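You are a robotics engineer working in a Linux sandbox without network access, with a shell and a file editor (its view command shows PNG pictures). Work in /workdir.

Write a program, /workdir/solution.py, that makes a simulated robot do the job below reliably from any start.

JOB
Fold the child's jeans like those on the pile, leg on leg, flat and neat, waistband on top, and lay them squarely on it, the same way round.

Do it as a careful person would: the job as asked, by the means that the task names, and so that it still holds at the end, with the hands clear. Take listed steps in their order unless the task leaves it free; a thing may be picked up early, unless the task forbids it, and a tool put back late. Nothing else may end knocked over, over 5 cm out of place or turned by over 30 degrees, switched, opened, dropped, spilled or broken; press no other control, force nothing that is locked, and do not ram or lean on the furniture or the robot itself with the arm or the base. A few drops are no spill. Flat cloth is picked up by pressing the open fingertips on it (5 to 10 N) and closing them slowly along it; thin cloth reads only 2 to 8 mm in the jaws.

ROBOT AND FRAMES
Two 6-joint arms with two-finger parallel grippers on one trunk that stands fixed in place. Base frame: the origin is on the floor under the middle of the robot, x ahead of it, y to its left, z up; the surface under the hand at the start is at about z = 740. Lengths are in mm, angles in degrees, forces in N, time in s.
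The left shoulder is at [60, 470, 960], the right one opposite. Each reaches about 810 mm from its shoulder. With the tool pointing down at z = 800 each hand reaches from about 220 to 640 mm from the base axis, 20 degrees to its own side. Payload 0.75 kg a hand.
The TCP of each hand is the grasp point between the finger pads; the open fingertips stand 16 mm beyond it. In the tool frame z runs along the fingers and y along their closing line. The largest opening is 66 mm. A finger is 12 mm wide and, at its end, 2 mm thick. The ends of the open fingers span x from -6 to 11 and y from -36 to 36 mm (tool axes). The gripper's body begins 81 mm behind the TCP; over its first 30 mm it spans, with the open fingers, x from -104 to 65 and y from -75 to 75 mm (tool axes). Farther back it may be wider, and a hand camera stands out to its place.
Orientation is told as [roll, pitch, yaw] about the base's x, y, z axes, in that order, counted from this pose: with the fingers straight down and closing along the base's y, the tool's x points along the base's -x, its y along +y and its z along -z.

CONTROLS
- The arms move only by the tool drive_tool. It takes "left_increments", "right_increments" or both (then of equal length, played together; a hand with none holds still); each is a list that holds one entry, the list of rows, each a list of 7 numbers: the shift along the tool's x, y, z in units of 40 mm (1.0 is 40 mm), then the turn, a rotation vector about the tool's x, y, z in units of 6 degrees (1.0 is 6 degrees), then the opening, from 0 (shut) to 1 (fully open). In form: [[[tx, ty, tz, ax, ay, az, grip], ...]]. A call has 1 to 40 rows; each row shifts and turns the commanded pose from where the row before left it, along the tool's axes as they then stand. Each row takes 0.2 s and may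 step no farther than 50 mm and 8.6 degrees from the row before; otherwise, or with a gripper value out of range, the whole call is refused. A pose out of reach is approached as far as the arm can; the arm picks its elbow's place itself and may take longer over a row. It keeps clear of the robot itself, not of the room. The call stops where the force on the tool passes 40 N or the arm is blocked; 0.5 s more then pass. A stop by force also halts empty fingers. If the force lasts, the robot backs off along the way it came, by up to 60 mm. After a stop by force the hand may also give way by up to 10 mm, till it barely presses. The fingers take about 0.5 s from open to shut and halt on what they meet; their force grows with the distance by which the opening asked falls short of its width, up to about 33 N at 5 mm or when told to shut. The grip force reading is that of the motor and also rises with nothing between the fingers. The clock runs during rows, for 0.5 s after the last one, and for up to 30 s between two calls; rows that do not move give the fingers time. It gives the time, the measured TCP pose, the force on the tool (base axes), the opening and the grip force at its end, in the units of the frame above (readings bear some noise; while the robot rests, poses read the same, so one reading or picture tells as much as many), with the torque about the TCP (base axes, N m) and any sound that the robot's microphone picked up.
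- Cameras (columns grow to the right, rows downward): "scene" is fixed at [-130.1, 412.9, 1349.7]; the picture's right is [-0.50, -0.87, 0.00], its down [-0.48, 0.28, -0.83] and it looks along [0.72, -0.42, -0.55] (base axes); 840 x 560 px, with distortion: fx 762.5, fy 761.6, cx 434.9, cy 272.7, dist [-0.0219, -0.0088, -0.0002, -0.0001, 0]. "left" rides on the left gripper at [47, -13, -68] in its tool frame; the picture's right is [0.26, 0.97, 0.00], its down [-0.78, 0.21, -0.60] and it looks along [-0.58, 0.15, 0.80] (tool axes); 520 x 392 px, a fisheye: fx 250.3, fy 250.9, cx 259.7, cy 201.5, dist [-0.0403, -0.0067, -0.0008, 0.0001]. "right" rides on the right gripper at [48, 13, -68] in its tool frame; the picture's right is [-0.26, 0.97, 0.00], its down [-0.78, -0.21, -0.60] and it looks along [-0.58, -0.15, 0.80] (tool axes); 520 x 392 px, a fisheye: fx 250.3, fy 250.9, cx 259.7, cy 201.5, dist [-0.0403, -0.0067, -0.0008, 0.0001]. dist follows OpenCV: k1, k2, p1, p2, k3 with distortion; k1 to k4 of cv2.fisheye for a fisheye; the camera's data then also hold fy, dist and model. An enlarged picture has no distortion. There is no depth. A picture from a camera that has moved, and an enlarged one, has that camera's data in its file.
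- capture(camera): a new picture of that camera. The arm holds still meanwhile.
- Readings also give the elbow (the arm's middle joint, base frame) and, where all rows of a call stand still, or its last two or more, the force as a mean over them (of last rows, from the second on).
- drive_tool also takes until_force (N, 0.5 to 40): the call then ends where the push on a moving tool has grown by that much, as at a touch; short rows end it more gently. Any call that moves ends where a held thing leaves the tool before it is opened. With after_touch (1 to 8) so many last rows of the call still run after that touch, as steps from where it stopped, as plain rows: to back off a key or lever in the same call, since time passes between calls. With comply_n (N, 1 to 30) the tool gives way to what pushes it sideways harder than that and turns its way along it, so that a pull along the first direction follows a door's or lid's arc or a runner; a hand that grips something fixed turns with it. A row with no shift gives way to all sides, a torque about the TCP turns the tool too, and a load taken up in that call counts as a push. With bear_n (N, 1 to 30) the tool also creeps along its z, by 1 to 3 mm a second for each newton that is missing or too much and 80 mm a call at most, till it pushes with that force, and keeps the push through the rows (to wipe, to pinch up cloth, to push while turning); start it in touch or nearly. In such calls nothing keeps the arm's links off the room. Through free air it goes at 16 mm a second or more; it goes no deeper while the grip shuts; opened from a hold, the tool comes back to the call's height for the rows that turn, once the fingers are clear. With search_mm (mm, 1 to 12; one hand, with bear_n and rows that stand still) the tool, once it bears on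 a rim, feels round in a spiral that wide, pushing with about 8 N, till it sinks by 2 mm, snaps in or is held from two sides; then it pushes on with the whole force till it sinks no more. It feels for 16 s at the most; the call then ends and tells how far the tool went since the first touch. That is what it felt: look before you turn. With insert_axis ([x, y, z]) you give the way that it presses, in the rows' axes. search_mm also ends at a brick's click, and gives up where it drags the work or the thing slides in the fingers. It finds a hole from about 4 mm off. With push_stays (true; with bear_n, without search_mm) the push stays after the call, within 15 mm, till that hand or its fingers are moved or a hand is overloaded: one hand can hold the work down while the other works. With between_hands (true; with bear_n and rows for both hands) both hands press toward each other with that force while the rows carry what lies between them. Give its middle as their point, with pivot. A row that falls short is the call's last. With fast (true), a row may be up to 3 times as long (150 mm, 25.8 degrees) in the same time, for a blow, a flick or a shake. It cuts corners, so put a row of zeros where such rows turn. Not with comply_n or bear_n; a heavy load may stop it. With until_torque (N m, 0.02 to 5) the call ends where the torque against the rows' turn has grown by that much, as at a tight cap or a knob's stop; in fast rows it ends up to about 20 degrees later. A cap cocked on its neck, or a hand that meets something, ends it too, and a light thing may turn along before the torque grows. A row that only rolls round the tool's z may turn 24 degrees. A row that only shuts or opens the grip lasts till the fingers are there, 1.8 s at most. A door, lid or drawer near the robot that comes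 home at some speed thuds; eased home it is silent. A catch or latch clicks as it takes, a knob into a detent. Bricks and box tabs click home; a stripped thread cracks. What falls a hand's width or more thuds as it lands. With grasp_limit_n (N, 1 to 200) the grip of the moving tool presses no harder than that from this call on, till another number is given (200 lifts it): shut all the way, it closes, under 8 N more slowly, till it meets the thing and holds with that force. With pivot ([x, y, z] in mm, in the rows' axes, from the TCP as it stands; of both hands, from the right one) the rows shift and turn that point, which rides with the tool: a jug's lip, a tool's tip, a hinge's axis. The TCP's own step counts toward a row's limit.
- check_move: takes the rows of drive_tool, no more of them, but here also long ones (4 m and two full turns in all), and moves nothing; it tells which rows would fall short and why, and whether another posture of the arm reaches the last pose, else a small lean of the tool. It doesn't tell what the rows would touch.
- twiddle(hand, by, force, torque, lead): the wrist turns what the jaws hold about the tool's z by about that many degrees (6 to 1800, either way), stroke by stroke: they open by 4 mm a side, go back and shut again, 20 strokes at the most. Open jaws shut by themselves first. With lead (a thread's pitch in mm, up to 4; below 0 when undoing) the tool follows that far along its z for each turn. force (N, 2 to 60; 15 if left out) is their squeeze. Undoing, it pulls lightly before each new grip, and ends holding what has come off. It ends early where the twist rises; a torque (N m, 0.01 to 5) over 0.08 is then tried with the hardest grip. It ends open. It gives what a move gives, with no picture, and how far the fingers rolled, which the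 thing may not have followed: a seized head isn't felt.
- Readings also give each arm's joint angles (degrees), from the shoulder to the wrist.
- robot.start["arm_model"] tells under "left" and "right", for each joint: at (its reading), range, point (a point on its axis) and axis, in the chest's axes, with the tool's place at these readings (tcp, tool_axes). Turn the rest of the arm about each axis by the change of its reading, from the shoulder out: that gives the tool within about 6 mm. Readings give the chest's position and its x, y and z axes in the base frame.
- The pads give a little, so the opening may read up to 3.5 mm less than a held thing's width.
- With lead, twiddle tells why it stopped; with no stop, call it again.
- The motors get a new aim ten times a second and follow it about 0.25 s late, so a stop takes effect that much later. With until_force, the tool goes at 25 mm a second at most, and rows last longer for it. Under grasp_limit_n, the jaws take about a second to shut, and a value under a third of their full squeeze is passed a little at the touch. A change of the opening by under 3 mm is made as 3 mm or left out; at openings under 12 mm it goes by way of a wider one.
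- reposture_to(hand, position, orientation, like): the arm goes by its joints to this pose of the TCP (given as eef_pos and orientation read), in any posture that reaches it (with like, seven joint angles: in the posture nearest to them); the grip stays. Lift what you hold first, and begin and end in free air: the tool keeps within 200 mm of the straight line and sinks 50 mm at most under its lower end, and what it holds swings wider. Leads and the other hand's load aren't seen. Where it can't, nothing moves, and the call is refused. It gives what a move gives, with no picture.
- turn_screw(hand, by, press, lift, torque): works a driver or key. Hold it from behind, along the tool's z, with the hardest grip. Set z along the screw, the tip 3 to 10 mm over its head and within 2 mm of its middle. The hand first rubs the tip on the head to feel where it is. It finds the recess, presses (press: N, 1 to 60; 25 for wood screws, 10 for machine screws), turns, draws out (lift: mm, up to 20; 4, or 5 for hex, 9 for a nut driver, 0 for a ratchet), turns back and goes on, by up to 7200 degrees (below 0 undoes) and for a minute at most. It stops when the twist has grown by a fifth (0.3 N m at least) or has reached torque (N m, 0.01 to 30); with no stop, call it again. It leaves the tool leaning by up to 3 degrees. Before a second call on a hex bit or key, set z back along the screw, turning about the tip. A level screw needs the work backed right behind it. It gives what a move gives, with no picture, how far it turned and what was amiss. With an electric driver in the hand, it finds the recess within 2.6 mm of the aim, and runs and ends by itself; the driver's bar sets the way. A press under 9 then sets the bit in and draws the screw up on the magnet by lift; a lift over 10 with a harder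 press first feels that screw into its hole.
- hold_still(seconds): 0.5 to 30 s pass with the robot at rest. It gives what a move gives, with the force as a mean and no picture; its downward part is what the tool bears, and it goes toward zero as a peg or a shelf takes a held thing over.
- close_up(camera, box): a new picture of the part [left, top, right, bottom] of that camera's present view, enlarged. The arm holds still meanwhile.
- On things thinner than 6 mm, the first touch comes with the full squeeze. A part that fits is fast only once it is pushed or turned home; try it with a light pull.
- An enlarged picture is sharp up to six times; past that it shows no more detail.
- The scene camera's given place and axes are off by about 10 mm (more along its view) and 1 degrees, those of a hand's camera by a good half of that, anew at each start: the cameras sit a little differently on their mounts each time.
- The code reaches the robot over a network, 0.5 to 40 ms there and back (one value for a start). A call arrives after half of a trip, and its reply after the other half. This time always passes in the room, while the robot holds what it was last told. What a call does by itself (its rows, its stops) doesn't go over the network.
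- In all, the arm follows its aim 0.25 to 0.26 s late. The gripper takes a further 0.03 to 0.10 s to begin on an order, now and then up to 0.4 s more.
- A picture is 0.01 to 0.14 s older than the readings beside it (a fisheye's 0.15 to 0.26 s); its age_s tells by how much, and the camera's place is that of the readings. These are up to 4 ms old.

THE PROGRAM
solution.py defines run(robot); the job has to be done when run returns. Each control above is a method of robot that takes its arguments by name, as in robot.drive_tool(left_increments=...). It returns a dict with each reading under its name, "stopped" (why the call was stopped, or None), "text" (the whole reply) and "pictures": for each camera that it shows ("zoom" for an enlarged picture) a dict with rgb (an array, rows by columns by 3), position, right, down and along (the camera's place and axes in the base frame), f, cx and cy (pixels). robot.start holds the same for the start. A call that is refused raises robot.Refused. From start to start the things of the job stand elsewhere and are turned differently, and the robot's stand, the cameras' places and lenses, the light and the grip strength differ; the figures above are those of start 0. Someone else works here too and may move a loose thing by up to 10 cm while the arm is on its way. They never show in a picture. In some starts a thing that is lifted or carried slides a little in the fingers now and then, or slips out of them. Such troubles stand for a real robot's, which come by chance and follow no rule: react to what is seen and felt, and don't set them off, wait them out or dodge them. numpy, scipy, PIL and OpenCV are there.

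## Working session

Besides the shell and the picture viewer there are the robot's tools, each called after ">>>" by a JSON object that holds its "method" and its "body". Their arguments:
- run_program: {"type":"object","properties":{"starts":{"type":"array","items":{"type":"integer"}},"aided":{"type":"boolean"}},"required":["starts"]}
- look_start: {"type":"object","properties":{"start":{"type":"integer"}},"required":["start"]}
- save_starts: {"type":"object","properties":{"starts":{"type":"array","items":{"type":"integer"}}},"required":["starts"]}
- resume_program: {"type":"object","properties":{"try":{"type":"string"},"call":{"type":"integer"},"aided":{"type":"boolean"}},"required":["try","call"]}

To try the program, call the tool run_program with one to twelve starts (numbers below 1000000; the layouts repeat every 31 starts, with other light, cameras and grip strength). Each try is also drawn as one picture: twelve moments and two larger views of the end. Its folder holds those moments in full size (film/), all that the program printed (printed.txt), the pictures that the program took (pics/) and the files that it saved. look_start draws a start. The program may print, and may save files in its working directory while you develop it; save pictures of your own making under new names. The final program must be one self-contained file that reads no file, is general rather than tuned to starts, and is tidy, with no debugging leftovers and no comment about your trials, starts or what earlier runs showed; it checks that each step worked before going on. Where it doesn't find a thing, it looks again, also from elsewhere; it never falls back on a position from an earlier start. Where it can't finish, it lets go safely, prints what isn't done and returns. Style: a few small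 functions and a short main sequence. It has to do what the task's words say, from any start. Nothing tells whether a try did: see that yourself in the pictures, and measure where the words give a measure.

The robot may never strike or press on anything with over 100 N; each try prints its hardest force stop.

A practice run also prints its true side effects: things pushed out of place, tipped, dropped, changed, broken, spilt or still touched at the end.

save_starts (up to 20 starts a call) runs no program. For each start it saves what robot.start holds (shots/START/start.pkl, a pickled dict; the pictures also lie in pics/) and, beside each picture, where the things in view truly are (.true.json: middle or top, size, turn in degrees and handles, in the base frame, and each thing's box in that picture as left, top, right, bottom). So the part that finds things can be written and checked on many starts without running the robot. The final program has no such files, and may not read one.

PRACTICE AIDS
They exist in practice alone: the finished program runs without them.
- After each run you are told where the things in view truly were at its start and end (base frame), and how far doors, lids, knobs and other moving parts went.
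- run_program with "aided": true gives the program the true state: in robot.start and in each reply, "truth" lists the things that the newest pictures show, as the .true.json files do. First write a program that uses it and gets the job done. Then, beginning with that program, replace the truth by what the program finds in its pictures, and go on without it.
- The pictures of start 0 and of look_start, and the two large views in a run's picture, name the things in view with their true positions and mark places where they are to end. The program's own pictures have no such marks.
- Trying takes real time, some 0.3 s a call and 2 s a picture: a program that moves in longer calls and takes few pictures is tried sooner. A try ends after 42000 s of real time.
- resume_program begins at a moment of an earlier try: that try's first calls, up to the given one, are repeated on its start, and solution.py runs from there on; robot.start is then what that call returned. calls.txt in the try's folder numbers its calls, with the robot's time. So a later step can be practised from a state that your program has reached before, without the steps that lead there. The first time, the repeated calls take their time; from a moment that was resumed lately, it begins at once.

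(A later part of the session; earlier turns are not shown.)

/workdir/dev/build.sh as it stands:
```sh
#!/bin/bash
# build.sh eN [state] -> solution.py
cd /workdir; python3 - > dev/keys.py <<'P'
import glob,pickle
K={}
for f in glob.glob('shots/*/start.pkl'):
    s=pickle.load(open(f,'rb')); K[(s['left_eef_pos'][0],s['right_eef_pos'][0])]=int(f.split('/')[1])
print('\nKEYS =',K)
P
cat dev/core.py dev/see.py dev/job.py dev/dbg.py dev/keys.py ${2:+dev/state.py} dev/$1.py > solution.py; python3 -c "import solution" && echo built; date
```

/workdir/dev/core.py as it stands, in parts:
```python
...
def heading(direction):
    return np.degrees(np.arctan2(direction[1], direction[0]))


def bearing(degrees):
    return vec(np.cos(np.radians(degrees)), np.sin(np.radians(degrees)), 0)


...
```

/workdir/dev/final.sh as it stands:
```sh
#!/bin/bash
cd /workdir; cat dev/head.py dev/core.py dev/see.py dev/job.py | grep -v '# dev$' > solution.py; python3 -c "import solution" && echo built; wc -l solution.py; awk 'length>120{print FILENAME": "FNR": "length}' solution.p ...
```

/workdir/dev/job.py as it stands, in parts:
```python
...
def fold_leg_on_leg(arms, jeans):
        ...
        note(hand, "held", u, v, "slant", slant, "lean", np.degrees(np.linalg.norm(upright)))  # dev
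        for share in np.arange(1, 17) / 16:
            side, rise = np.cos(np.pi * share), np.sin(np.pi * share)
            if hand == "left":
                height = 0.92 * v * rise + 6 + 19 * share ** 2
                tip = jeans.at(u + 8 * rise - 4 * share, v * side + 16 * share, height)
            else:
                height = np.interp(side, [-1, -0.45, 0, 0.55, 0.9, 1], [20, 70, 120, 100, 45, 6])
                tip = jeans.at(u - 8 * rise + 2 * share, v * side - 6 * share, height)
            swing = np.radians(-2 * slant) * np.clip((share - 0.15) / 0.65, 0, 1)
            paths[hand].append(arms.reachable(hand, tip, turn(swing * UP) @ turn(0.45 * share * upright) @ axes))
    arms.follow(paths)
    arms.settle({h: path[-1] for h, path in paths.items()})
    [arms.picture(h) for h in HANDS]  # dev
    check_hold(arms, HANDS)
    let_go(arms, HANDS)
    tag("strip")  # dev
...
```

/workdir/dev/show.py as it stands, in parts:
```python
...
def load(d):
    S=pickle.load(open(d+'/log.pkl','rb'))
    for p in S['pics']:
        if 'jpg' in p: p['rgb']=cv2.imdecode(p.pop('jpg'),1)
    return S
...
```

View /workdir/view/a.png

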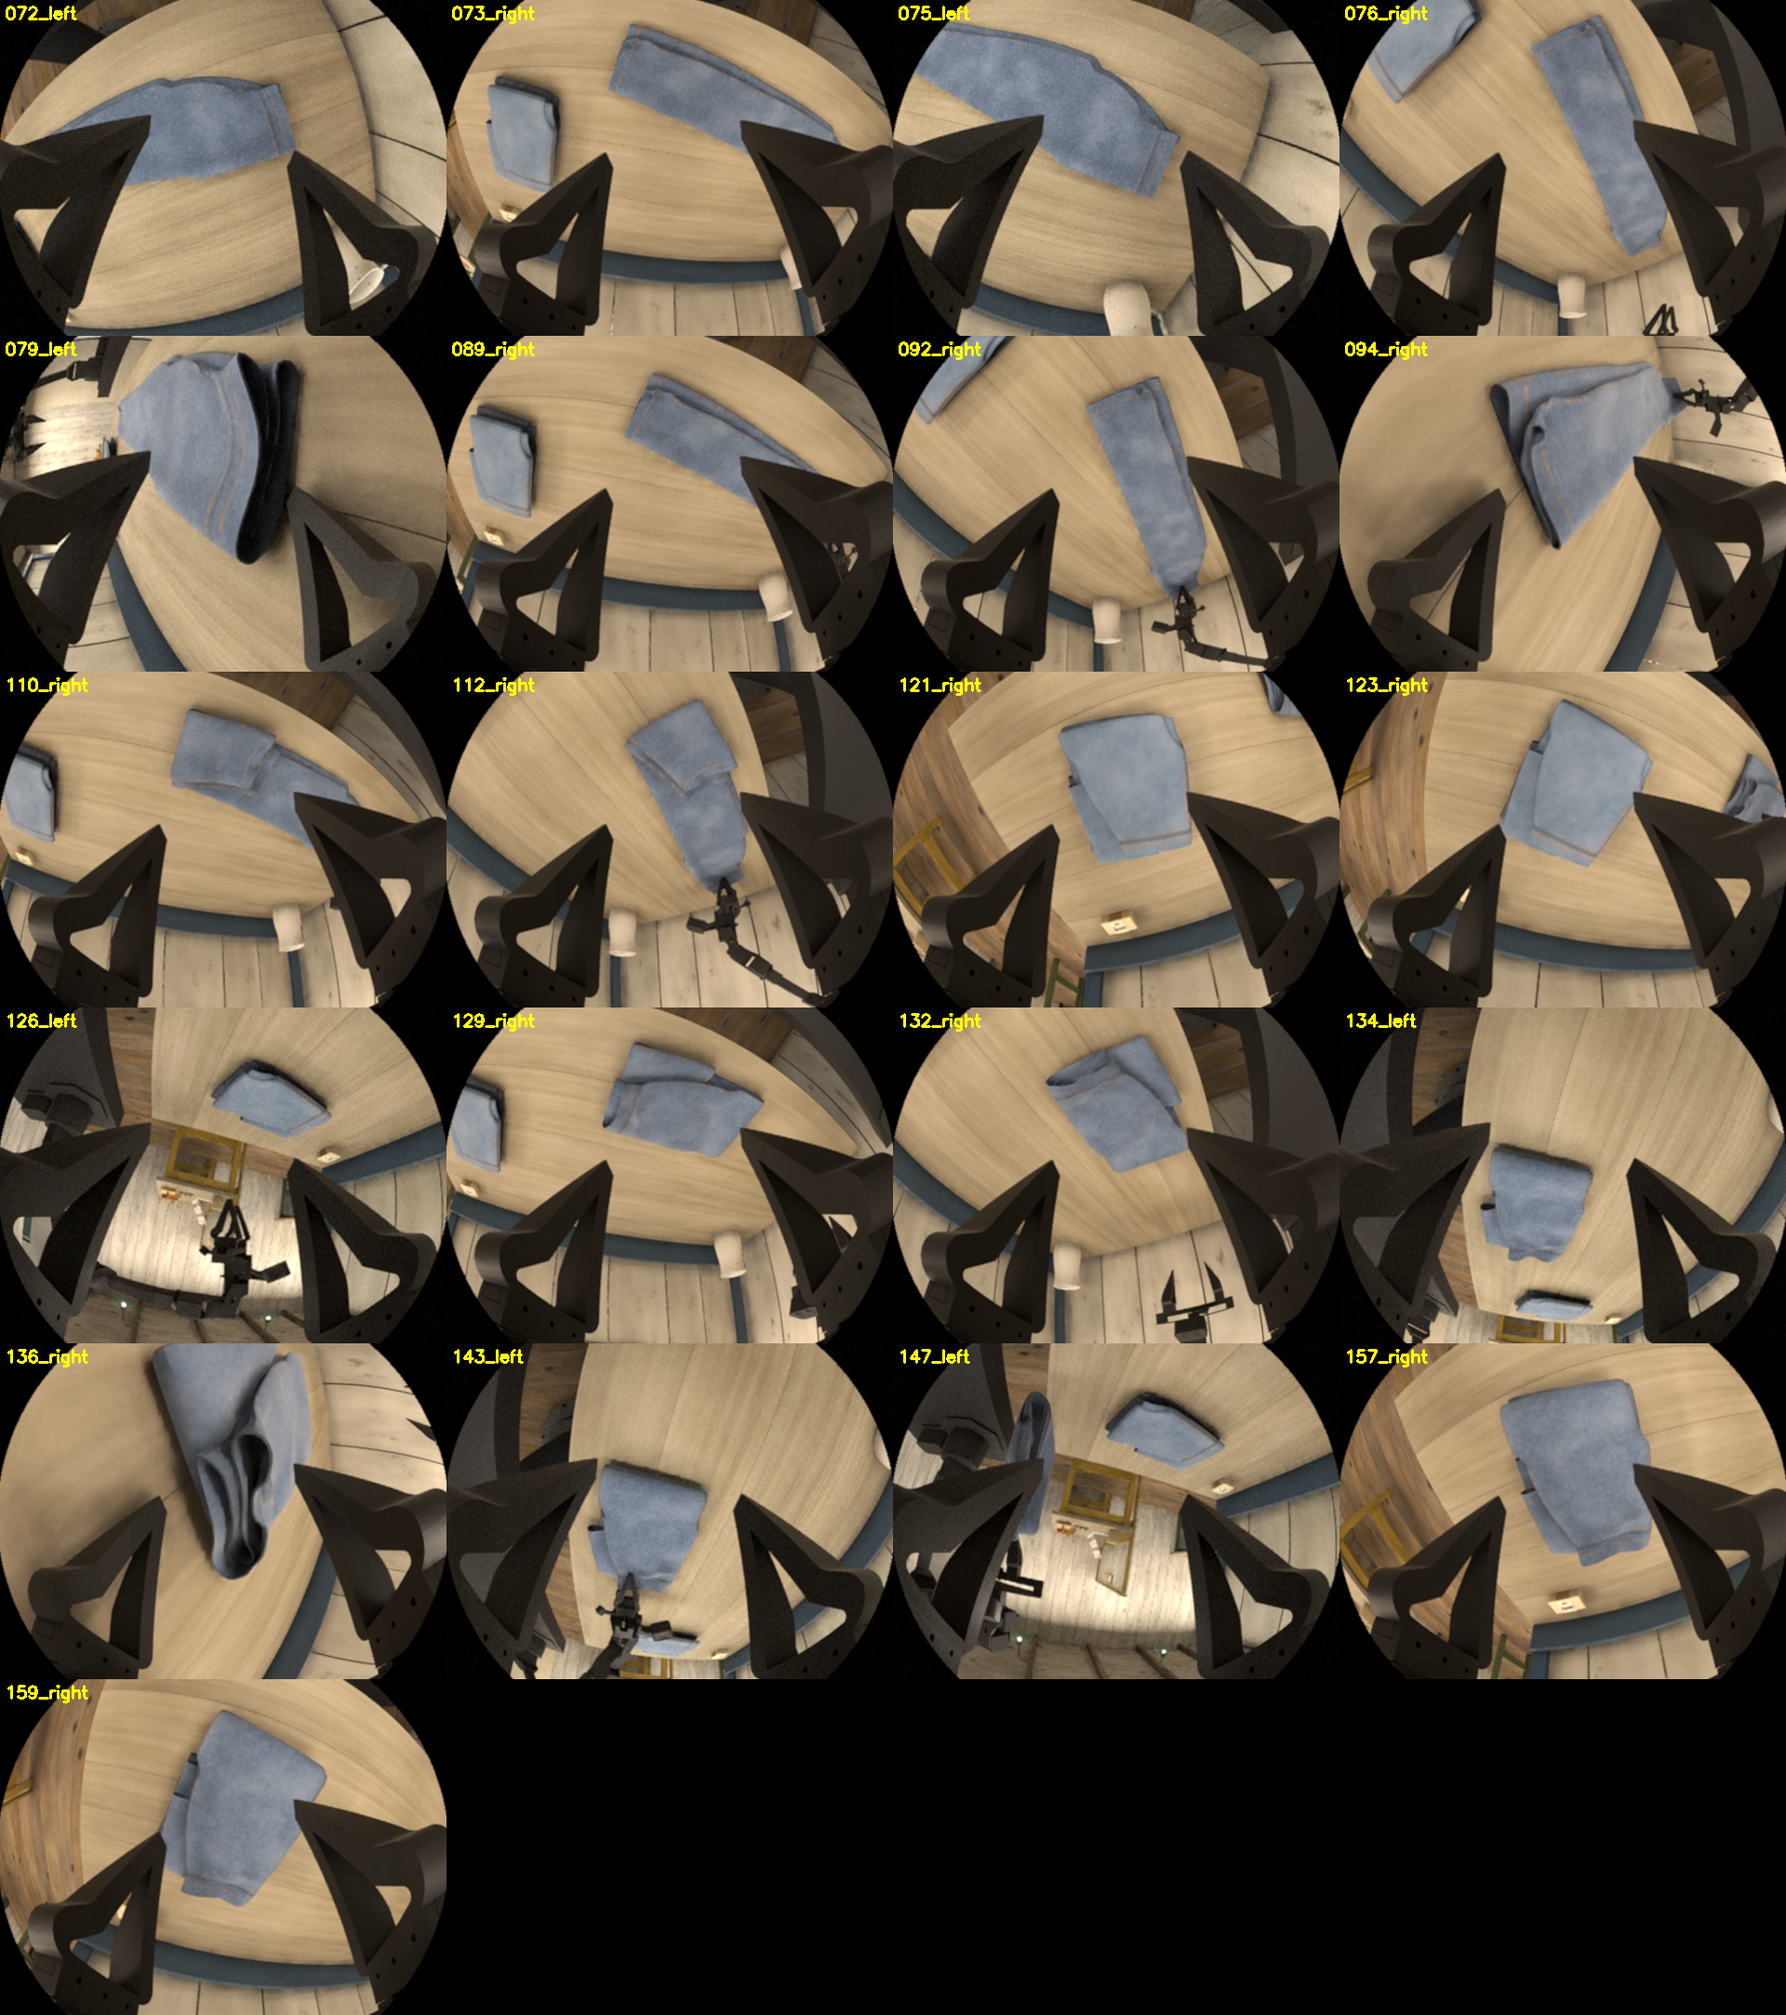

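```bash
cd /workdir/dev; cat dbg.py; cat show.py | head -40; cat > legs.py <<'E'
# legs.py RUNS : after the leg fold, the top hem corner and waist corner relative to the lower ones (du along, dv across; + = short)
from show import *
import re
for run in sys.argv[1].split(','):
  for d in sorted(glob.glob(f'/workdir/runs/{run}_*'),key=lambda d:int(d.split('start')[-1])):
    try: S=pickle.load(open(d+'/log.pkl','rb'))
    except Exception: continue
    ps=[p for p in S['pics'] if p['tag']=='strip' and 'small jeans' in p.get('truth',{})]
    if not ps: continue
    J=ps[0]['truth']['small jeans']; O=np.array(J['own_corners']); a=heading(O[0]-O[3])+5.5
    log=open(d+'/log.txt').read(); held=re.findall(r'> (left|right) held (\S+) (\S+) slant (\S+) lean (\S+)',log)[:2]
    f=lambda q:np.round([q@bearing(a),q@bearing(a+90)]).astype(int)
    s=int(d.split('start')[-1]); print(run,s,'L%2d'%(s%31),'hem',f(O[1]-O[0]),'waist',f(O[2]-O[3]),[h[1:] for h in held],'room' if 'room' in {p['tag'] for p in S['pics']} else '')
E
python3 legs.py 022,023,025,026,027,028 | sort -k3,4
```

```text
# ================================================================ dev harness
import pickle, traceback, time
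np.set_printoptions(suppress=True, linewidth=250, precision=1)
SAVE = {"pics": [], "marks": {}, "seen": []}
def log(*a):
    with open('log.txt', 'a') as f: print(*[round(float(x), 1) if isinstance(x, (float, np.floating)) else x for x in a], file=f)
def note(*a): log('  >', *a)
def seen(name, o):
    SAVE['seen'].append((name, SAVE.get('tag'), dict(o.__dict__)))
    log('  > SEEN', name, 'origin', o.origin[:2], 'dir', o.direction, 'L', o.length, 'W', o.width)
class Proxy:
    def __init__(s, robot):
        s.r = robot; s.start = robot.start; s.Refused = robot.Refused; s.things = {}; s.n = 0; s.last_drive = 0; s.note(robot.start)
    def note(s, rep):
        tr = rep.get('truth')
        if tr:
            for t in (tr['things'] if isinstance(tr, dict) else tr):
                if t['name'] == 'folded jeans' and t['centre'][2] < 770: continue
                old = s.things.get(t['name']); s.things[t['name']] = t
                if t['name'] == 'folded jeans' and (old is None or np.abs(np.array(old['centre']) - t['centre']).max() > 1.5): log('      truth pile', t['centre'], t['yaw'])
                if t['name'] == 'small jeans' and (old is None or np.abs(np.array(old['own_corners']) - t['own_corners']).max() > 1.5):
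                    log('      truth own', np.array(t['own_corners']).astype(int).tolist(), 'box', np.array(t['corners']).astype(int)[:, :2].tolist(), 'top', t['top_z'], 'neck', t.get('neck'))
    def __getattr__(s, name):
        def call(**kw):
            rep = getattr(s.r, name)(**kw); s.n += 1; s.note(rep); s.last_drive = s.n if name == 'drive_tool' else s.last_drive; return rep
        return call
_follow, _picture = Arms.follow, Arms.picture
def follow(self, paths, grips=None, **options):
    want = {h: p[-1] for h, p in paths.items()}
    try: _follow(self, paths, grips, **options)
    finally: report(self, want)
def report(self, want):
    r = self.reply
    for h, (tip, axes) in want.items():
        at, held = self.pose(h)
        log(f"#{self.robot.n} t={r['t']:.1f} {h[0]} goal={tip.round().astype(int).tolist()} off={(at-tip).round().astype(int).tolist()} ang={np.degrees(np.linalg.norm(turn_between(axes,held))):.0f} F={np.round(r[h+'_wrist_force']).astype(int).tolist()} w={r[h+'_width']}")
    for l in r['text'].split('\n'):
        if l and not l.startswith(('left_', 'right_', 'chest', 't:', 'left joints', 'right joints', 'stops so far', 'hardest press')): log('   !!', l[:260])
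def picture(self, hand):
    p = _picture(self, hand); p['tag'] = SAVE.get('tag', ''); p['t'] = self.reply['t']; p['truth'] = dict(self.robot.things); p['tip'] = self.pose(hand); SAVE['pics'].append(p); SAVE['errors'] = self.errors; return p
Arms.follow, Arms.picture = follow, picture
_init = Arms.__init__
def init(self, robot):
    _init(self, robot); ARMS.append(self); SAVE['arm_model'] = robot.start['arm_model']
Arms.__init__, ARMS = init, []
def tag(name):
    SAVE['tag'] = name; log('==', name)
    if ARMS:
        a = ARMS[-1]
        SAVE.setdefault('states', {})[name] = dict(call=a.robot.last_drive, command=dict(a.command), goal=dict(a.goal), grip=dict(a.grip), tcp={h: a.reading(h)[0] for h in HANDS}, seen={n: o for n, t, o in SAVE['seen']})
def scene(arms, box=None):
    rep = arms.robot.close_up(camera='scene', box=box) if box else arms.robot.capture(camera='scene')
    SAVE.setdefault('scenes', []).append((SAVE.get('tag'), cv2.imencode('.jpg', next(iter(rep['pictures'].values()))['rgb'])[1]))
main = run
def run(robot):
    key = robot.start['left_eef_pos'][0], robot.start['right_eef_pos'][0]
    start = KEYS.get(key); globals().update(VAR.get(start, {})); log('start', start, VAR.get(start))
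    try:
        main(Proxy(robot))
    except Exception:
        log(traceback.format_exc())
    for p in SAVE['pics']: p.pop('layers', None); p['jpg'] = cv2.imencode('.jpg', p.pop('rgb'), [1, 96])[1]
    pickle.dump(SAVE, open('log.pkl', 'wb'))
import sys; sys.path.insert(0,'/workdir/dev')
from core import *
import pickle,glob,os
np.set_printoptions(suppress=True,linewidth=200,precision=1)
def load(d):
    S=pickle.load(open(d+'/log.pkl','rb'))
    for p in S['pics']:
        if 'jpg' in p: p['rgb']=cv2.imdecode(p.pop('jpg'),1)
    return S
def prep(p):
    if 'wood' not in p: p['wood']=wood_colour(p)
    if 'layers' not in p: p['layers']=colour_layers(p)
    return p
def rgbview(pics,z,B,res,marks=(),label=''):
    P=grid(np.arange(B[1],B[0],-res),np.arange(B[3],B[2],-res),z); tot=0;cov=1e-9
    for p in pics:
        prep(p)
        px=project(p,P,p['error']).astype(np.float32); l,rays=sample(p,P)
        im=cv2.remap(p['rgb'],px[...,0],px[...,1],cv2.INTER_CUBIC).astype(np.float32); im*=140/np.percentile(p['rgb'].mean(2),80)
        w=((l[...,2]>0.99)+1e-3)*(rays[...,2]/np.linalg.norm(rays,axis=-1))**16/np.linalg.norm(rays,axis=-1)**2*1e5
        tot=tot+im*w[...,None]; cov=cov+w[...,None]
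    im=np.clip(tot/cov*1.15,0,255).astype(np.uint8)
    for x in range(int(np.ceil(B[0]/50))*50,int(B[1]),50):
        r=int((B[1]-x)/res); cv2.putText(im,str(x),(2,r+4),0,0.35,(255,255,0),1)
        for y in range(int(np.ceil(B[2]/50))*50,int(B[3]),50): cv2.circle(im,(int((B[3]-y)/res),r),1,(255,0,0),-1)
    for y in range(int(np.ceil(B[2]/100))*100,int(B[3]),100): cv2.putText(im,str(y),(int((B[3]-y)/res)-12,10),0,0.35,(255,255,0),1)
    for q in marks: cv2.circle(im,(int((B[3]-q[1])/res),int((B[1]-q[0])/res)),2,(255,0,255),-1)
    cv2.putText(im,label,(30,28),0,0.5,(0,0,0),2)
    return im
def sheet(ims,cols,name='a.png'):
    H=max(i.shape[0] for i in ims);W=max(i.shape[1] for i in ims); ims=[np.pad(i,((0,H-i.shape[0]),(0,W-i.shape[1]),(0,0))) for i in ims]
    while len(ims)%cols: ims.append(ims[0]*0)
    cv2.imwrite('/workdir/view/'+name,np.vstack([np.hstack(ims[r:r+cols]) for r in range(0,len(ims),cols)])[...,::-1])
028 2015 L 0 hem [-22   7] waist [1 7] [('85.2', '128.9', '18.0', '0.0'), ('616.7', '171.5', '-45.0', '21.0')] 
022 1 L 1 hem [-22  12] waist [5 5] [('85.7', '128.3', '18', '10.0'), ('621.8', '164.4', '-45', '20.0')] 
026 1 L 1 hem [-19  20] waist [8 8] [('85.4', '129.1', '18.0', '10.0'), ('622.1', '163.2', '-45.0', '20.0')] 
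028 2016 L 1 hem [-21  17] waist [ 5 13] [('84.2', '127.3', '18.0', '7.0'), ('619.0', '161.5', '-45.0', '18.0')] 
022 2 L 2 hem [-22  18] waist [6 2] [('84.0', '127.7', '18', '0.0'), ('592.1', '168.8', '-45', '15.0')] 
023 2 L 2 hem [-13  10] waist [7 7] [('84.9', '127.3', '18', '0.0'), ('616.9', '158.1', '-45', '13.0')] room
025 2 L 2 hem [-11  10] waist [8 5] [('84.1', '127.2', '18.0', '0.0'), ('615.7', '160.4', '-45.0', '13.0')] room
026 2 L 2 hem [-14  12] waist [ 8 12] [('84.5', '124.4', '18.0', '0.0'), ('622.7', '146.9', '-45.0', '14.0')] room
028 2017 L 2 hem [-25  10] waist [ 2 12] [('83.7', '126.8', '18.0', '0.0'), ('622.7', '143.7', '-45.0', '12.0')] room
022 3 L 3 hem [-18  12] waist [5 2] [('85.0', '129.8', '18', '0.0'), ('619.7', '169.1', '-45', '42.0')] 
026 3 L 3 hem [-15  16] waist [13  6] [('88.3', '118.5', '18.0', '0.0'), ('619.8', '170.0', '-45.0', '42.0')] 
028 2018 L 3 hem [-18  12] waist [2 6] [('85.1', '129.1', '18.0', '0.0'), ('620.2', '166.1', '-45.0', '42.0')] 
022 4 L 4 hem [-20  12] waist [ 6 12] [('83.7', '128.3', '18', '0.0'), ('615.3', '165.7', '-45', '11.0')] 
026 4 L 4 hem [-19  11] waist [ 5 13] [('84.2', '128.9', '18.0', '0.0'), ('618.2', '166.0', '-45.0', '11.0')] 
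028 2019 L 4 hem [-12  10] waist [ 6 10] [('85.5', '128.2', '18.0', '0.0'), ('619.6', '165.9', '-45.0', '11.0')] 
022 5 L 5 hem [-18  10] waist [ 6 15] [('84.7', '127.9', '18', '0.0'), ('617.6', '162.0', '-45', '5.0')] 
025 5 L 5 hem [-17   5] waist [ 6 -1] [('84.8', '130.2', '18.0', '0.0'), ('616.9', '165.8', '-45.0', '5.0')] 
028 2020 L 5 hem [-16   7] waist [ 7 11] [('85.3', '127.5', '18.0', '0.0'), ('621.1', '162.7', '-45.0', '5.0')] 
022 6 L 6 hem [-18   8] waist [ 3 15] [('84.3', '127.8', '18', '0.0'), ('619.0', '163.0', '-45', '0.0')] 
025 6 L 6 hem [-18   9] waist [ 4 13] [('84.6', '128.3', '18.0', '0.0'), ('619.4', '162.9', '-45.0', '0.0')] 
028 2021 L 6 hem [-22  -2] waist [0 7] [('85.2', '125.5', '18.0', '0.0'), ('619.4', '165.5', '-45.0', '1.0')] 
022 7 L 7 hem [-15  22] waist [ 7 11] [('84.6', '127.8', '18', '0.0'), ('618.8', '163.7', '-45', '24.0')] 
028 2022 L 7 hem [-13  12] waist [6 7] [('84.8', '126.7', '18.0', '0.0'), ('617.3', '173.3', '-45.0', '26.0')] 
028 2023 L 8 hem [-10  13] waist [10  3] [('85.1', '128.7', '18.0', '0.0'), ('624.3', '166.9', '-45.0', '24.0')] 
022 9 L 9 hem [-14  14] waist [ 9 10] [('85.8', '129.0', '18', '0.0'), ('620.9', '167.0', '-45', '10.0')] 
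026 9 L 9 hem [-26  31] waist [14 26] [('87.0', '108.9', '18.0', '0.0'), ('605.2', '164.1', '-45.0', '10.0')] 
022 10 L10 hem [-19   9] waist [6 3] [('85.5', '129.4', '18', '0.0'), ('620.4', '164.3', '-45', '31.0')] 
025 10 L10 hem [-17  16] waist [7 6] [('85.3', '128.1', '18.0', '0.0'), ('617.5', '166.4', '-45.0', '32.0')] 
025 1002 L10 hem [-19  12] waist [6 5] [('84.1', '130.3', '18.0', '0.0'), ('622.7', '168.0', '-45.0', '33.0')] 
026 12 L12 hem [-16   0] waist [ 5 -4] [('85.2', '128.6', '18.0', '0.0'), ('619.8', '166.5', '-45.0', '0.0')] 
022 13 L13 hem [-17  15] waist [ 9 12] [('84.8', '130.9', '18', '10.0'), ('616.3', '169.2', '-45', '37.0')] 
026 13 L13 hem [-19  16] waist [10 24] [('85.4', '128.0', '18.0', '9.0'), ('618.0', '171.6', '-45.0', '37.0')] 
023 15 L15 hem [-12  33] waist [13  7] [('85.0', '132.2', '48', '41.0'), ('618.7', '170.5', '-45', '37.0')] 
025 1007 L15 hem [-20  14] waist [13 10] [('82.7', '131.8', '43.0', '42.0'), ('618.5', '160.6', '-45.0', '34.0')] room
025 15 L15 hem [-12  20] waist [17  0] [('83.6', '133.3', '43.0', '41.0'), ('624.3', '161.2', '-45.0', '34.0')] room
026 15 L15 hem [-5 20] waist [ 14 -11] [('83.8', '130.9', '43.0', '42.0'), ('624.6', '152.4', '-45.0', '35.0')] room
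022 16 L16 hem [-9 16] waist [12 -5] [('85.5', '126.0', '18', '0.0'), ('624.0', '169.7', '-45', '29.0')] 
025 16 L16 hem [-13  14] waist [9 0] [('86.0', '127.7', '18.0', '0.0'), ('622.3', '168.5', '-45.0', '29.0')] 
027 2000 L16 hem [-16  12] waist [6 5] [('85.2', '128.0', '18.0', '0.0'), ('622.5', '168.2', '-45.0', '28.0')] 
023 17 L17 hem [-18  18] waist [6 9] [('85.8', '129.2', '18', '0.0'), ('620.5', '163.1', '-45', '16.0')] 
027 2001 L17 hem [-16  16] waist [ 4 11] [('84.7', '129.3', '18.0', '0.0'), ('621.2', '165.8', '-45.0', '17.0')] 
023 18 L18 hem [-17  11] waist [ 3 11] [('84.9', '130.4', '18', '0.0'), ('623.1', '156.1', '-45', '0.0')] room
026 18 L18 hem [-21  10] waist [ 4 -6] [('84.3', '129.7', '18.0', '0.0'), ('623.9', '165.4', '-45.0', '0.0')] 
027 2002 L18 hem [-13   3] waist [ 9 -4] [('85.6', '125.9', '18.0', '0.0'), ('623.6', '160.0', '-45.0', '0.0')] 
023 19 L19 hem [-19  14] waist [ 6 11] [('84.9', '131.9', '18', '0.0'), ('619.8', '162.9', '-45', '6.0')] 
027 2003 L19 hem [-9 10] waist [11 -1] [('85.1', '130.7', '18.0', '0.0'), ('620.9', '162.8', '-45.0', '6.0')] 
025 20 L20 hem [-21  26] waist [1 7] [('85.5', '130.0', '18.0', '0.0'), ('622.4', '173.5', '-55.0', '43.4')] 
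026 20 L20 hem [-32  19] waist [3 2] [('85.1', '128.5', '18.0', '0.0'), ('619.4', '174.1', '-60.0', '41.0')] 
027 2004 L20 hem [-14   5] waist [10 -1] [('85.1', '129.0', '18.0', '0.0'), ('620.7', '174.3', '-60.0', '42.0')] 
027 2005 L21 hem [-15   3] waist [7 9] [('84.5', '127.0', '18.0', '0.0'), ('614.2', '170.5', '-45.0', '17.0')] 
023 22 L22 hem [-15  13] waist [7 9] [('84.4', '127.4', '18', '0.0'), ('620.0', '169.0', '-45', '18.0')] 
027 2006 L22 hem [-17  15] waist [7 7] [('85.0', '128.8', '18.0', '0.0'), ('621.8', '166.9', '-45.0', '18.0')] 
023 23 L23 hem [-16   8] waist [ 8 10] [('84.4', '128.2', '18', '0.0'), ('620.9', '162.9', '-45', '2.0')] 
027 2007 L23 hem [-17   8] waist [ 7 11] [('84.5', '129.1', '18.0', '0.0'), ('621.3', '166.3', '-45.0', '3.0')] 
023 24 L24 hem [-21  13] waist [ 9 18] [('84.2', '131.4', '18', '15.0'), ('614.4', '166.1', '-45', '4.0')] 
025 24 L24 hem [-22  31] waist [12 23] [('83.4', '125.5', '18.0', '0.0'), ('608.3', '137.0', '-45.0', '4.0')] room
026 24 L24 hem [-18   2] waist [ 6 16] [('85.6', '122.6', '18.0', '4.0'), ('620.7', '153.5', '-45.0', '6.0')] room
027 2008 L24 hem [-15  17] waist [18 27] [('83.6', '127.0', '18.0', '0.0'), ('619.5', '153.6', '-45.0', '6.0')] room
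023 25 L25 hem [-20  12] waist [8 8] [('85.6', '128.4', '18', '0.0'), ('620.8', '163.8', '-45', '0.0')] 
027 2009 L25 hem [-15   9] waist [ 7 10] [('85.4', '129.0', '18.0', '0.0'), ('620.4', '167.5', '-45.0', '0.0')] 
022 26 L26 hem [-15  13] waist [ 6 14] [('84.5', '128.0', '18', '0.0'), ('626.3', '161.2', '-45', '0.0')] 
026 26 L26 hem [-11  10] waist [8 9] [('85.4', '127.2', '18.0', '0.0'), ('626.1', '161.8', '-45.0', '0.0')] 
027 2010 L26 hem [-8 15] waist [15  1] [('85.1', '124.6', '18.0', '0.0'), ('624.1', '165.6', '-45.0', '0.0')] 
027 2011 L27 hem [-19  10] waist [3 9] [('84.7', '128.0', '18.0', '0.0'), ('619.4', '159.1', '-45.0', '0.0')] 
023 28 L28 hem [-14   6] waist [9 7] [('84.9', '128.5', '18', '0.0'), ('617.8', '165.1', '-45', '0.0')] 
028 2012 L28 hem [-13   7] waist [ 9 -1] [('85.3', '127.9', '18.0', '0.0'), ('622.7', '164.8', '-45.0', '0.0')] 
023 29 L29 hem [-10   5] waist [ 10 -15] [('85.0', '128.6', '18', '0.0'), ('618.9', '174.6', '-45', '31.0')] 
028 2013 L29 hem [-11  12] waist [8 4] [('85.6', '129.0', '18.0', '0.0'), ('623.8', '168.1', '-45.0', '29.0')] 
023 30 L30 hem [-17  12] waist [6 7] [('84.7', '128.3', '18', '0.0'), ('620.8', '162.5', '-45', '1.0')] 
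028 2014 L30 hem [-15   4] waist [8 4] [('84.9', '126.9', '18.0', '0.0'), ('622.8', '165.4', '-45.0', '1.0')] 
```

```bash
cd /workdir/dev; sed -i 's/v \* side - 6 \* share, height)/v * side - 12 * share, height)/' job.py; grep -n "12 \* share" job.py; cat e0.py; ./build.sh e0
```

```text
309:                tip = jeans.at(u - 8 * rise + 2 * share, v * side - 12 * share, height)
INJECT = None
VAR = {}
def once(name):
    global INJECT
    if INJECT == name:
        INJECT = None; log('INJECTED', name); return True
built
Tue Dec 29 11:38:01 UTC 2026
```

>>> {"method": "run_program", "body": {"starts": [2030,2991,3022,3053,3084,3000,3031,2978,2989,2977,2996,2988], "aided": true}}

```text
start 2030: the program ran to its end; ended at 181 s after 149 calls; force stops 0; side effects: none; picture: runs/030_start2030/film.png
truly, at the start (base frame, mm): small jeans middle [555.0, 94.0, 744.0], its own corners (two of the hem, then the upper outer ends) [[332.0, -202.0, 749.0], [705.0, -245.0, 749.0], [718.0, 402.0, 748.0], [468.0, 430.0, 751.0]], the middle of its top edge [591.0, 417.0, 742.0], 100% lying open; folded jeans middle [557.0, -367.0, 779.0], turned -100.0 degrees
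truly, at the end (base frame, mm): small jeans middle [570.0, -359.0, 805.0], its own corners (two of the hem, then the upper outer ends) [[531.0, -438.0, 820.0], [533.0, -438.0, 794.0], [679.0, -381.0, 824.0], [663.0, -397.0, 837.0]], the middle of its top edge [683.0, -285.0, 815.0], 25% lying open; folded jeans middle [557.0, -367.0, 779.0], turned -100.0 degrees; folded jeans middle [552.0, -376.0, 753.0], turned -102.0 degrees
Done

start 2991: the program ran to its end; ended at 178 s after 153 calls; force stops 0; side effects: none; picture: runs/030_start2991/film.png
truly, at the start (base frame, mm): small jeans middle [555.0, 94.0, 744.0], its own corners (two of the hem, then the upper outer ends) [[332.0, -202.0, 749.0], [705.0, -245.0, 749.0], [718.0, 402.0, 748.0], [468.0, 430.0, 751.0]], the middle of its top edge [591.0, 417.0, 742.0], 100% lying open
truly, at the end (base frame, mm): small jeans middle [568.0, -363.0, 805.0], its own corners (two of the hem, then the upper outer ends) [[527.0, -443.0, 818.0], [524.0, -438.0, 795.0], [682.0, -392.0, 824.0], [664.0, -402.0, 841.0]], the middle of its top edge [687.0, -295.0, 818.0], 25% lying open; folded jeans middle [557.0, -367.0, 779.0], turned -100.0 degrees; folded jeans middle [553.0, -376.0, 753.0], turned -102.0 degrees
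Done

start 3022: the program ran to its end; ended at 176 s after 152 calls; force stops 0; side effects: none; picture: runs/030_start3022/film.png
truly, at the start (base frame, mm): small jeans middle [555.0, 94.0, 744.0], its own corners (two of the hem, then the upper outer ends) [[332.0, -202.0, 749.0], [705.0, -245.0, 749.0], [718.0, 402.0, 748.0], [468.0, 430.0, 751.0]], the middle of its top edge [591.0, 417.0, 742.0], 100% lying open
truly, at the end (base frame, mm): small jeans middle [551.0, -362.0, 805.0], its own corners (two of the hem, then the upper outer ends) [[512.0, -434.0, 826.0], [513.0, -436.0, 795.0], [652.0, -387.0, 820.0], [643.0, -400.0, 835.0]], the middle of its top edge [665.0, -291.0, 817.0], 25% lying open; folded jeans middle [557.0, -367.0, 779.0], turned -100.0 degrees; folded jeans middle [552.0, -376.0, 753.0], turned -102.0 degrees; soap bar middle [862.0, -510.0, 754.0], turned -88.0 degrees
Done

start 3053: the program ran to its end; ended at 227 s after 204 calls; force stops 0; side effects: none; picture: runs/030_start3053/film.png
truly, at the start (base frame, mm): small jeans middle [555.0, 94.0, 744.0], its own corners (two of the hem, then the upper outer ends) [[332.0, -202.0, 749.0], [705.0, -245.0, 749.0], [718.0, 402.0, 748.0], [468.0, 430.0, 751.0]], the middle of its top edge [591.0, 417.0, 742.0], 100% lying open; folded jeans middle [557.0, -367.0, 779.0], turned -100.0 degrees
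truly, at the end (base frame, mm): small jeans middle [551.0, -366.0, 805.0], its own corners (two of the hem, then the upper outer ends) [[527.0, -459.0, 803.0], [517.0, -411.0, 800.0], [658.0, -387.0, 821.0], [645.0, -416.0, 834.0]], the middle of its top edge [670.0, -309.0, 819.0], 27% lying open; folded jeans middle [557.0, -367.0, 779.0], turned -100.0 degrees; folded jeans middle [553.0, -376.0, 753.0], turned -102.0 degrees; soap bar middle [862.0, -510.0, 754.0], turned -88.0 degrees
Trouble: the fingers didn't get round all the layers
Done

start 3084: the program ran to its end; ended at 175 s after 148 calls; force stops 0; side effects: none; picture: runs/030_start3084/film.png
truly, at the start (base frame, mm): small jeans middle [555.0, 94.0, 744.0], its own corners (two of the hem, then the upper outer ends) [[332.0, -202.0, 749.0], [705.0, -245.0, 749.0], [718.0, 402.0, 748.0], [468.0, 430.0, 751.0]], the middle of its top edge [591.0, 417.0, 742.0], 100% lying open; folded jeans middle [557.0, -367.0, 779.0], turned -100.0 degrees; folded jeans middle [553.0, -376.0, 753.0], turned -102.0 degrees
truly, at the end (base frame, mm): small jeans middle [569.0, -364.0, 806.0], its own corners (two of the hem, then the upper outer ends) [[535.0, -436.0, 827.0], [530.0, -435.0, 799.0], [674.0, -394.0, 824.0], [664.0, -405.0, 839.0]], the middle of its top edge [686.0, -296.0, 815.0], 25% lying open; folded jeans middle [557.0, -367.0, 779.0], turned -100.0 degrees; folded jeans middle [553.0, -376.0, 753.0], turned -102.0 degrees
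Done

start 3000: the program ran to its end; ended at 240 s after 201 calls; force stops 0; side effects: none; picture: runs/030_start3000/film.png
truly, at the start (base frame, mm): small jeans middle [449.0, 132.0, 744.0], its own corners (two of the hem, then the upper outer ends) [[218.0, -158.0, 749.0], [590.0, -210.0, 749.0], [620.0, 436.0, 748.0], [371.0, 470.0, 751.0]], the middle of its top edge [494.0, 454.0, 742.0], 100% lying open; folded jeans middle [513.0, -346.0, 779.0], turned -88.0 degrees; folded jeans middle [507.0, -348.0, 753.0], turned -91.0 degrees
truly, at the end (base frame, mm): small jeans middle [508.0, -354.0, 806.0], its own corners (two of the hem, then the upper outer ends) [[494.0, -447.0, 829.0], [486.0, -426.0, 802.0], [618.0, -330.0, 815.0], [610.0, -374.0, 837.0]], the middle of its top edge [599.0, -273.0, 824.0], 27% lying open; folded jeans middle [513.0, -346.0, 779.0], turned -88.0 degrees; folded jeans middle [507.0, -348.0, 753.0], turned -91.0 degrees; soap bar middle [812.0, -510.0, 754.0], turned -88.0 degrees
Trouble: the fingers don't catch the cloth
Done

start 3031: the program ran to its end; ended at 263 s after 222 calls; force stops 1, the hardest at 40 N; side effects: none; picture: runs/030_start3031/film.png
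truly, at the start (base frame, mm): small jeans middle [449.0, 132.0, 744.0], its own corners (two of the hem, then the upper outer ends) [[218.0, -158.0, 749.0], [590.0, -210.0, 749.0], [620.0, 436.0, 748.0], [371.0, 470.0, 751.0]], the middle of its top edge [494.0, 454.0, 742.0], 100% lying open; folded jeans middle [513.0, -346.0, 779.0], turned -88.0 degrees
truly, at the end (base frame, mm): small jeans middle [518.0, -348.0, 806.0], its own corners (two of the hem, then the upper outer ends) [[495.0, -436.0, 811.0], [495.0, -404.0, 802.0], [624.0, -330.0, 827.0], [614.0, -380.0, 842.0]], the middle of its top edge [610.0, -281.0, 824.0], 27% lying open; folded jeans middle [513.0, -346.0, 779.0], turned -88.0 degrees; folded jeans middle [507.0, -348.0, 753.0], turned -91.0 degrees; soap bar middle [812.0, -510.0, 754.0], turned -88.0 degrees
Trouble: the fingers don't catch the cloth
Done

start 2978: the program ran to its end; ended at 177 s after 151 calls; force stops 0; side effects: none; picture: runs/030_start2978/film.png
truly, at the start (base frame, mm): small jeans middle [417.0, 137.0, 744.0], its own corners (two of the hem, then the upper outer ends) [[223.0, -179.0, 749.0], [598.0, -186.0, 749.0], [551.0, 459.0, 748.0], [299.0, 463.0, 751.0]], the middle of its top edge [423.0, 462.0, 742.0], 100% lying open
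truly, at the end (base frame, mm): small jeans middle [516.0, -292.0, 806.0], its own corners (two of the hem, then the upper outer ends) [[478.0, -373.0, 821.0], [481.0, -377.0, 797.0], [629.0, -288.0, 827.0], [611.0, -318.0, 835.0]], the middle of its top edge [617.0, -204.0, 821.0], 25% lying open; folded jeans middle [510.0, -291.0, 779.0], turned -89.0 degrees; folded jeans middle [506.0, -293.0, 753.0], turned -92.0 degrees; soap bar middle [762.0, -460.0, 754.0], turned -88.0 degrees
Done

start 2989: the program ran to its end; ended at 157 s after 127 calls; force stops 0; side effects: none; picture: runs/030_start2989/film.png
truly, at the start (base frame, mm): small jeans middle [499.0, 120.0, 744.0], its own corners (two of the hem, then the upper outer ends) [[321.0, -205.0, 749.0], [697.0, -193.0, 749.0], [616.0, 448.0, 748.0], [365.0, 440.0, 751.0]], the middle of its top edge [489.0, 445.0, 742.0], 100% lying open
truly, at the end (base frame, mm): small jeans middle [587.0, -381.0, 806.0], its own corners (two of the hem, then the upper outer ends) [[564.0, -467.0, 829.0], [553.0, -465.0, 800.0], [696.0, -379.0, 823.0], [690.0, -392.0, 842.0]], the middle of its top edge [686.0, -279.0, 816.0], 25% lying open; folded jeans middle [577.0, -377.0, 779.0], turned -84.0 degrees; folded jeans middle [569.0, -382.0, 753.0], turned -86.0 degrees; soap bar middle [862.0, -510.0, 754.0], turned -88.0 degrees
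Done

start 2977: the program ran to its end; ended at 152 s after 124 calls; force stops 0; side effects: none; picture: runs/030_start2977/film.png
truly, at the start (base frame, mm): small jeans middle [474.0, 106.0, 744.0], its own corners (two of the hem, then the upper outer ends) [[275.0, -206.0, 749.0], [650.0, -220.0, 749.0], [613.0, 426.0, 748.0], [362.0, 434.0, 751.0]], the middle of its top edge [486.0, 431.0, 742.0], 100% lying open
truly, at the end (base frame, mm): small jeans middle [620.0, -382.0, 806.0], its own corners (two of the hem, then the upper outer ends) [[563.0, -439.0, 817.0], [564.0, -431.0, 800.0], [708.0, -449.0, 827.0], [692.0, -452.0, 839.0]], the middle of its top edge [754.0, -352.0, 813.0], 24% lying open; folded jeans middle [611.0, -384.0, 779.0], turned -115.0 degrees; folded jeans middle [605.0, -389.0, 753.0], turned -118.0 degrees; soap bar middle [862.0, -510.0, 754.0], turned -88.0 degrees
Done

start 2996: the program ran to its end; ended at 154 s after 125 calls; force stops 0; side effects: none; picture: runs/030_start2996/film.png
truly, at the start (base frame, mm): small jeans middle [489.0, 148.0, 744.0], its own corners (two of the hem, then the upper outer ends) [[332.0, -187.0, 749.0], [706.0, -153.0, 749.0], [586.0, 483.0, 748.0], [336.0, 459.0, 751.0]], the middle of its top edge [459.0, 472.0, 742.0], 100% lying open
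truly, at the end (base frame, mm): small jeans middle [463.0, -349.0, 807.0], its own corners (two of the hem, then the upper outer ends) [[450.0, -427.0, 816.0], [443.0, -432.0, 802.0], [576.0, -352.0, 838.0], [561.0, -347.0, 854.0]], the middle of its top edge [552.0, -241.0, 804.0], 24% lying open; folded jeans middle [458.0, -351.0, 779.0], turned -78.0 degrees; folded jeans middle [450.0, -360.0, 753.0], turned -80.0 degrees; soap bar middle [812.0, -460.0, 754.0], turned -88.0 degrees
Done

start 2988: the program ran to its end; ended at 157 s after 127 calls; force stops 0; side effects: none; picture: runs/030_start2988/film.png
truly, at the start (base frame, mm): small jeans middle [408.0, 134.0, 744.0], its own corners (two of the hem, then the upper outer ends) [[180.0, -159.0, 749.0], [553.0, -207.0, 749.0], [576.0, 439.0, 748.0], [327.0, 471.0, 751.0]], the middle of its top edge [449.0, 456.0, 742.0], 100% lying open
truly, at the end (base frame, mm): small jeans middle [487.0, -399.0, 805.0], its own corners (two of the hem, then the upper outer ends) [[485.0, -487.0, 820.0], [486.0, -484.0, 801.0], [595.0, -361.0, 823.0], [582.0, -386.0, 835.0]], the middle of its top edge [546.0, -276.0, 819.0], 25% lying open; folded jeans middle [478.0, -403.0, 779.0], turned -68.0 degrees; folded jeans middle [473.0, -412.0, 753.0], turned -71.0 degrees; soap bar middle [762.0, -510.0, 754.0], turned -88.0 degrees
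Done
```

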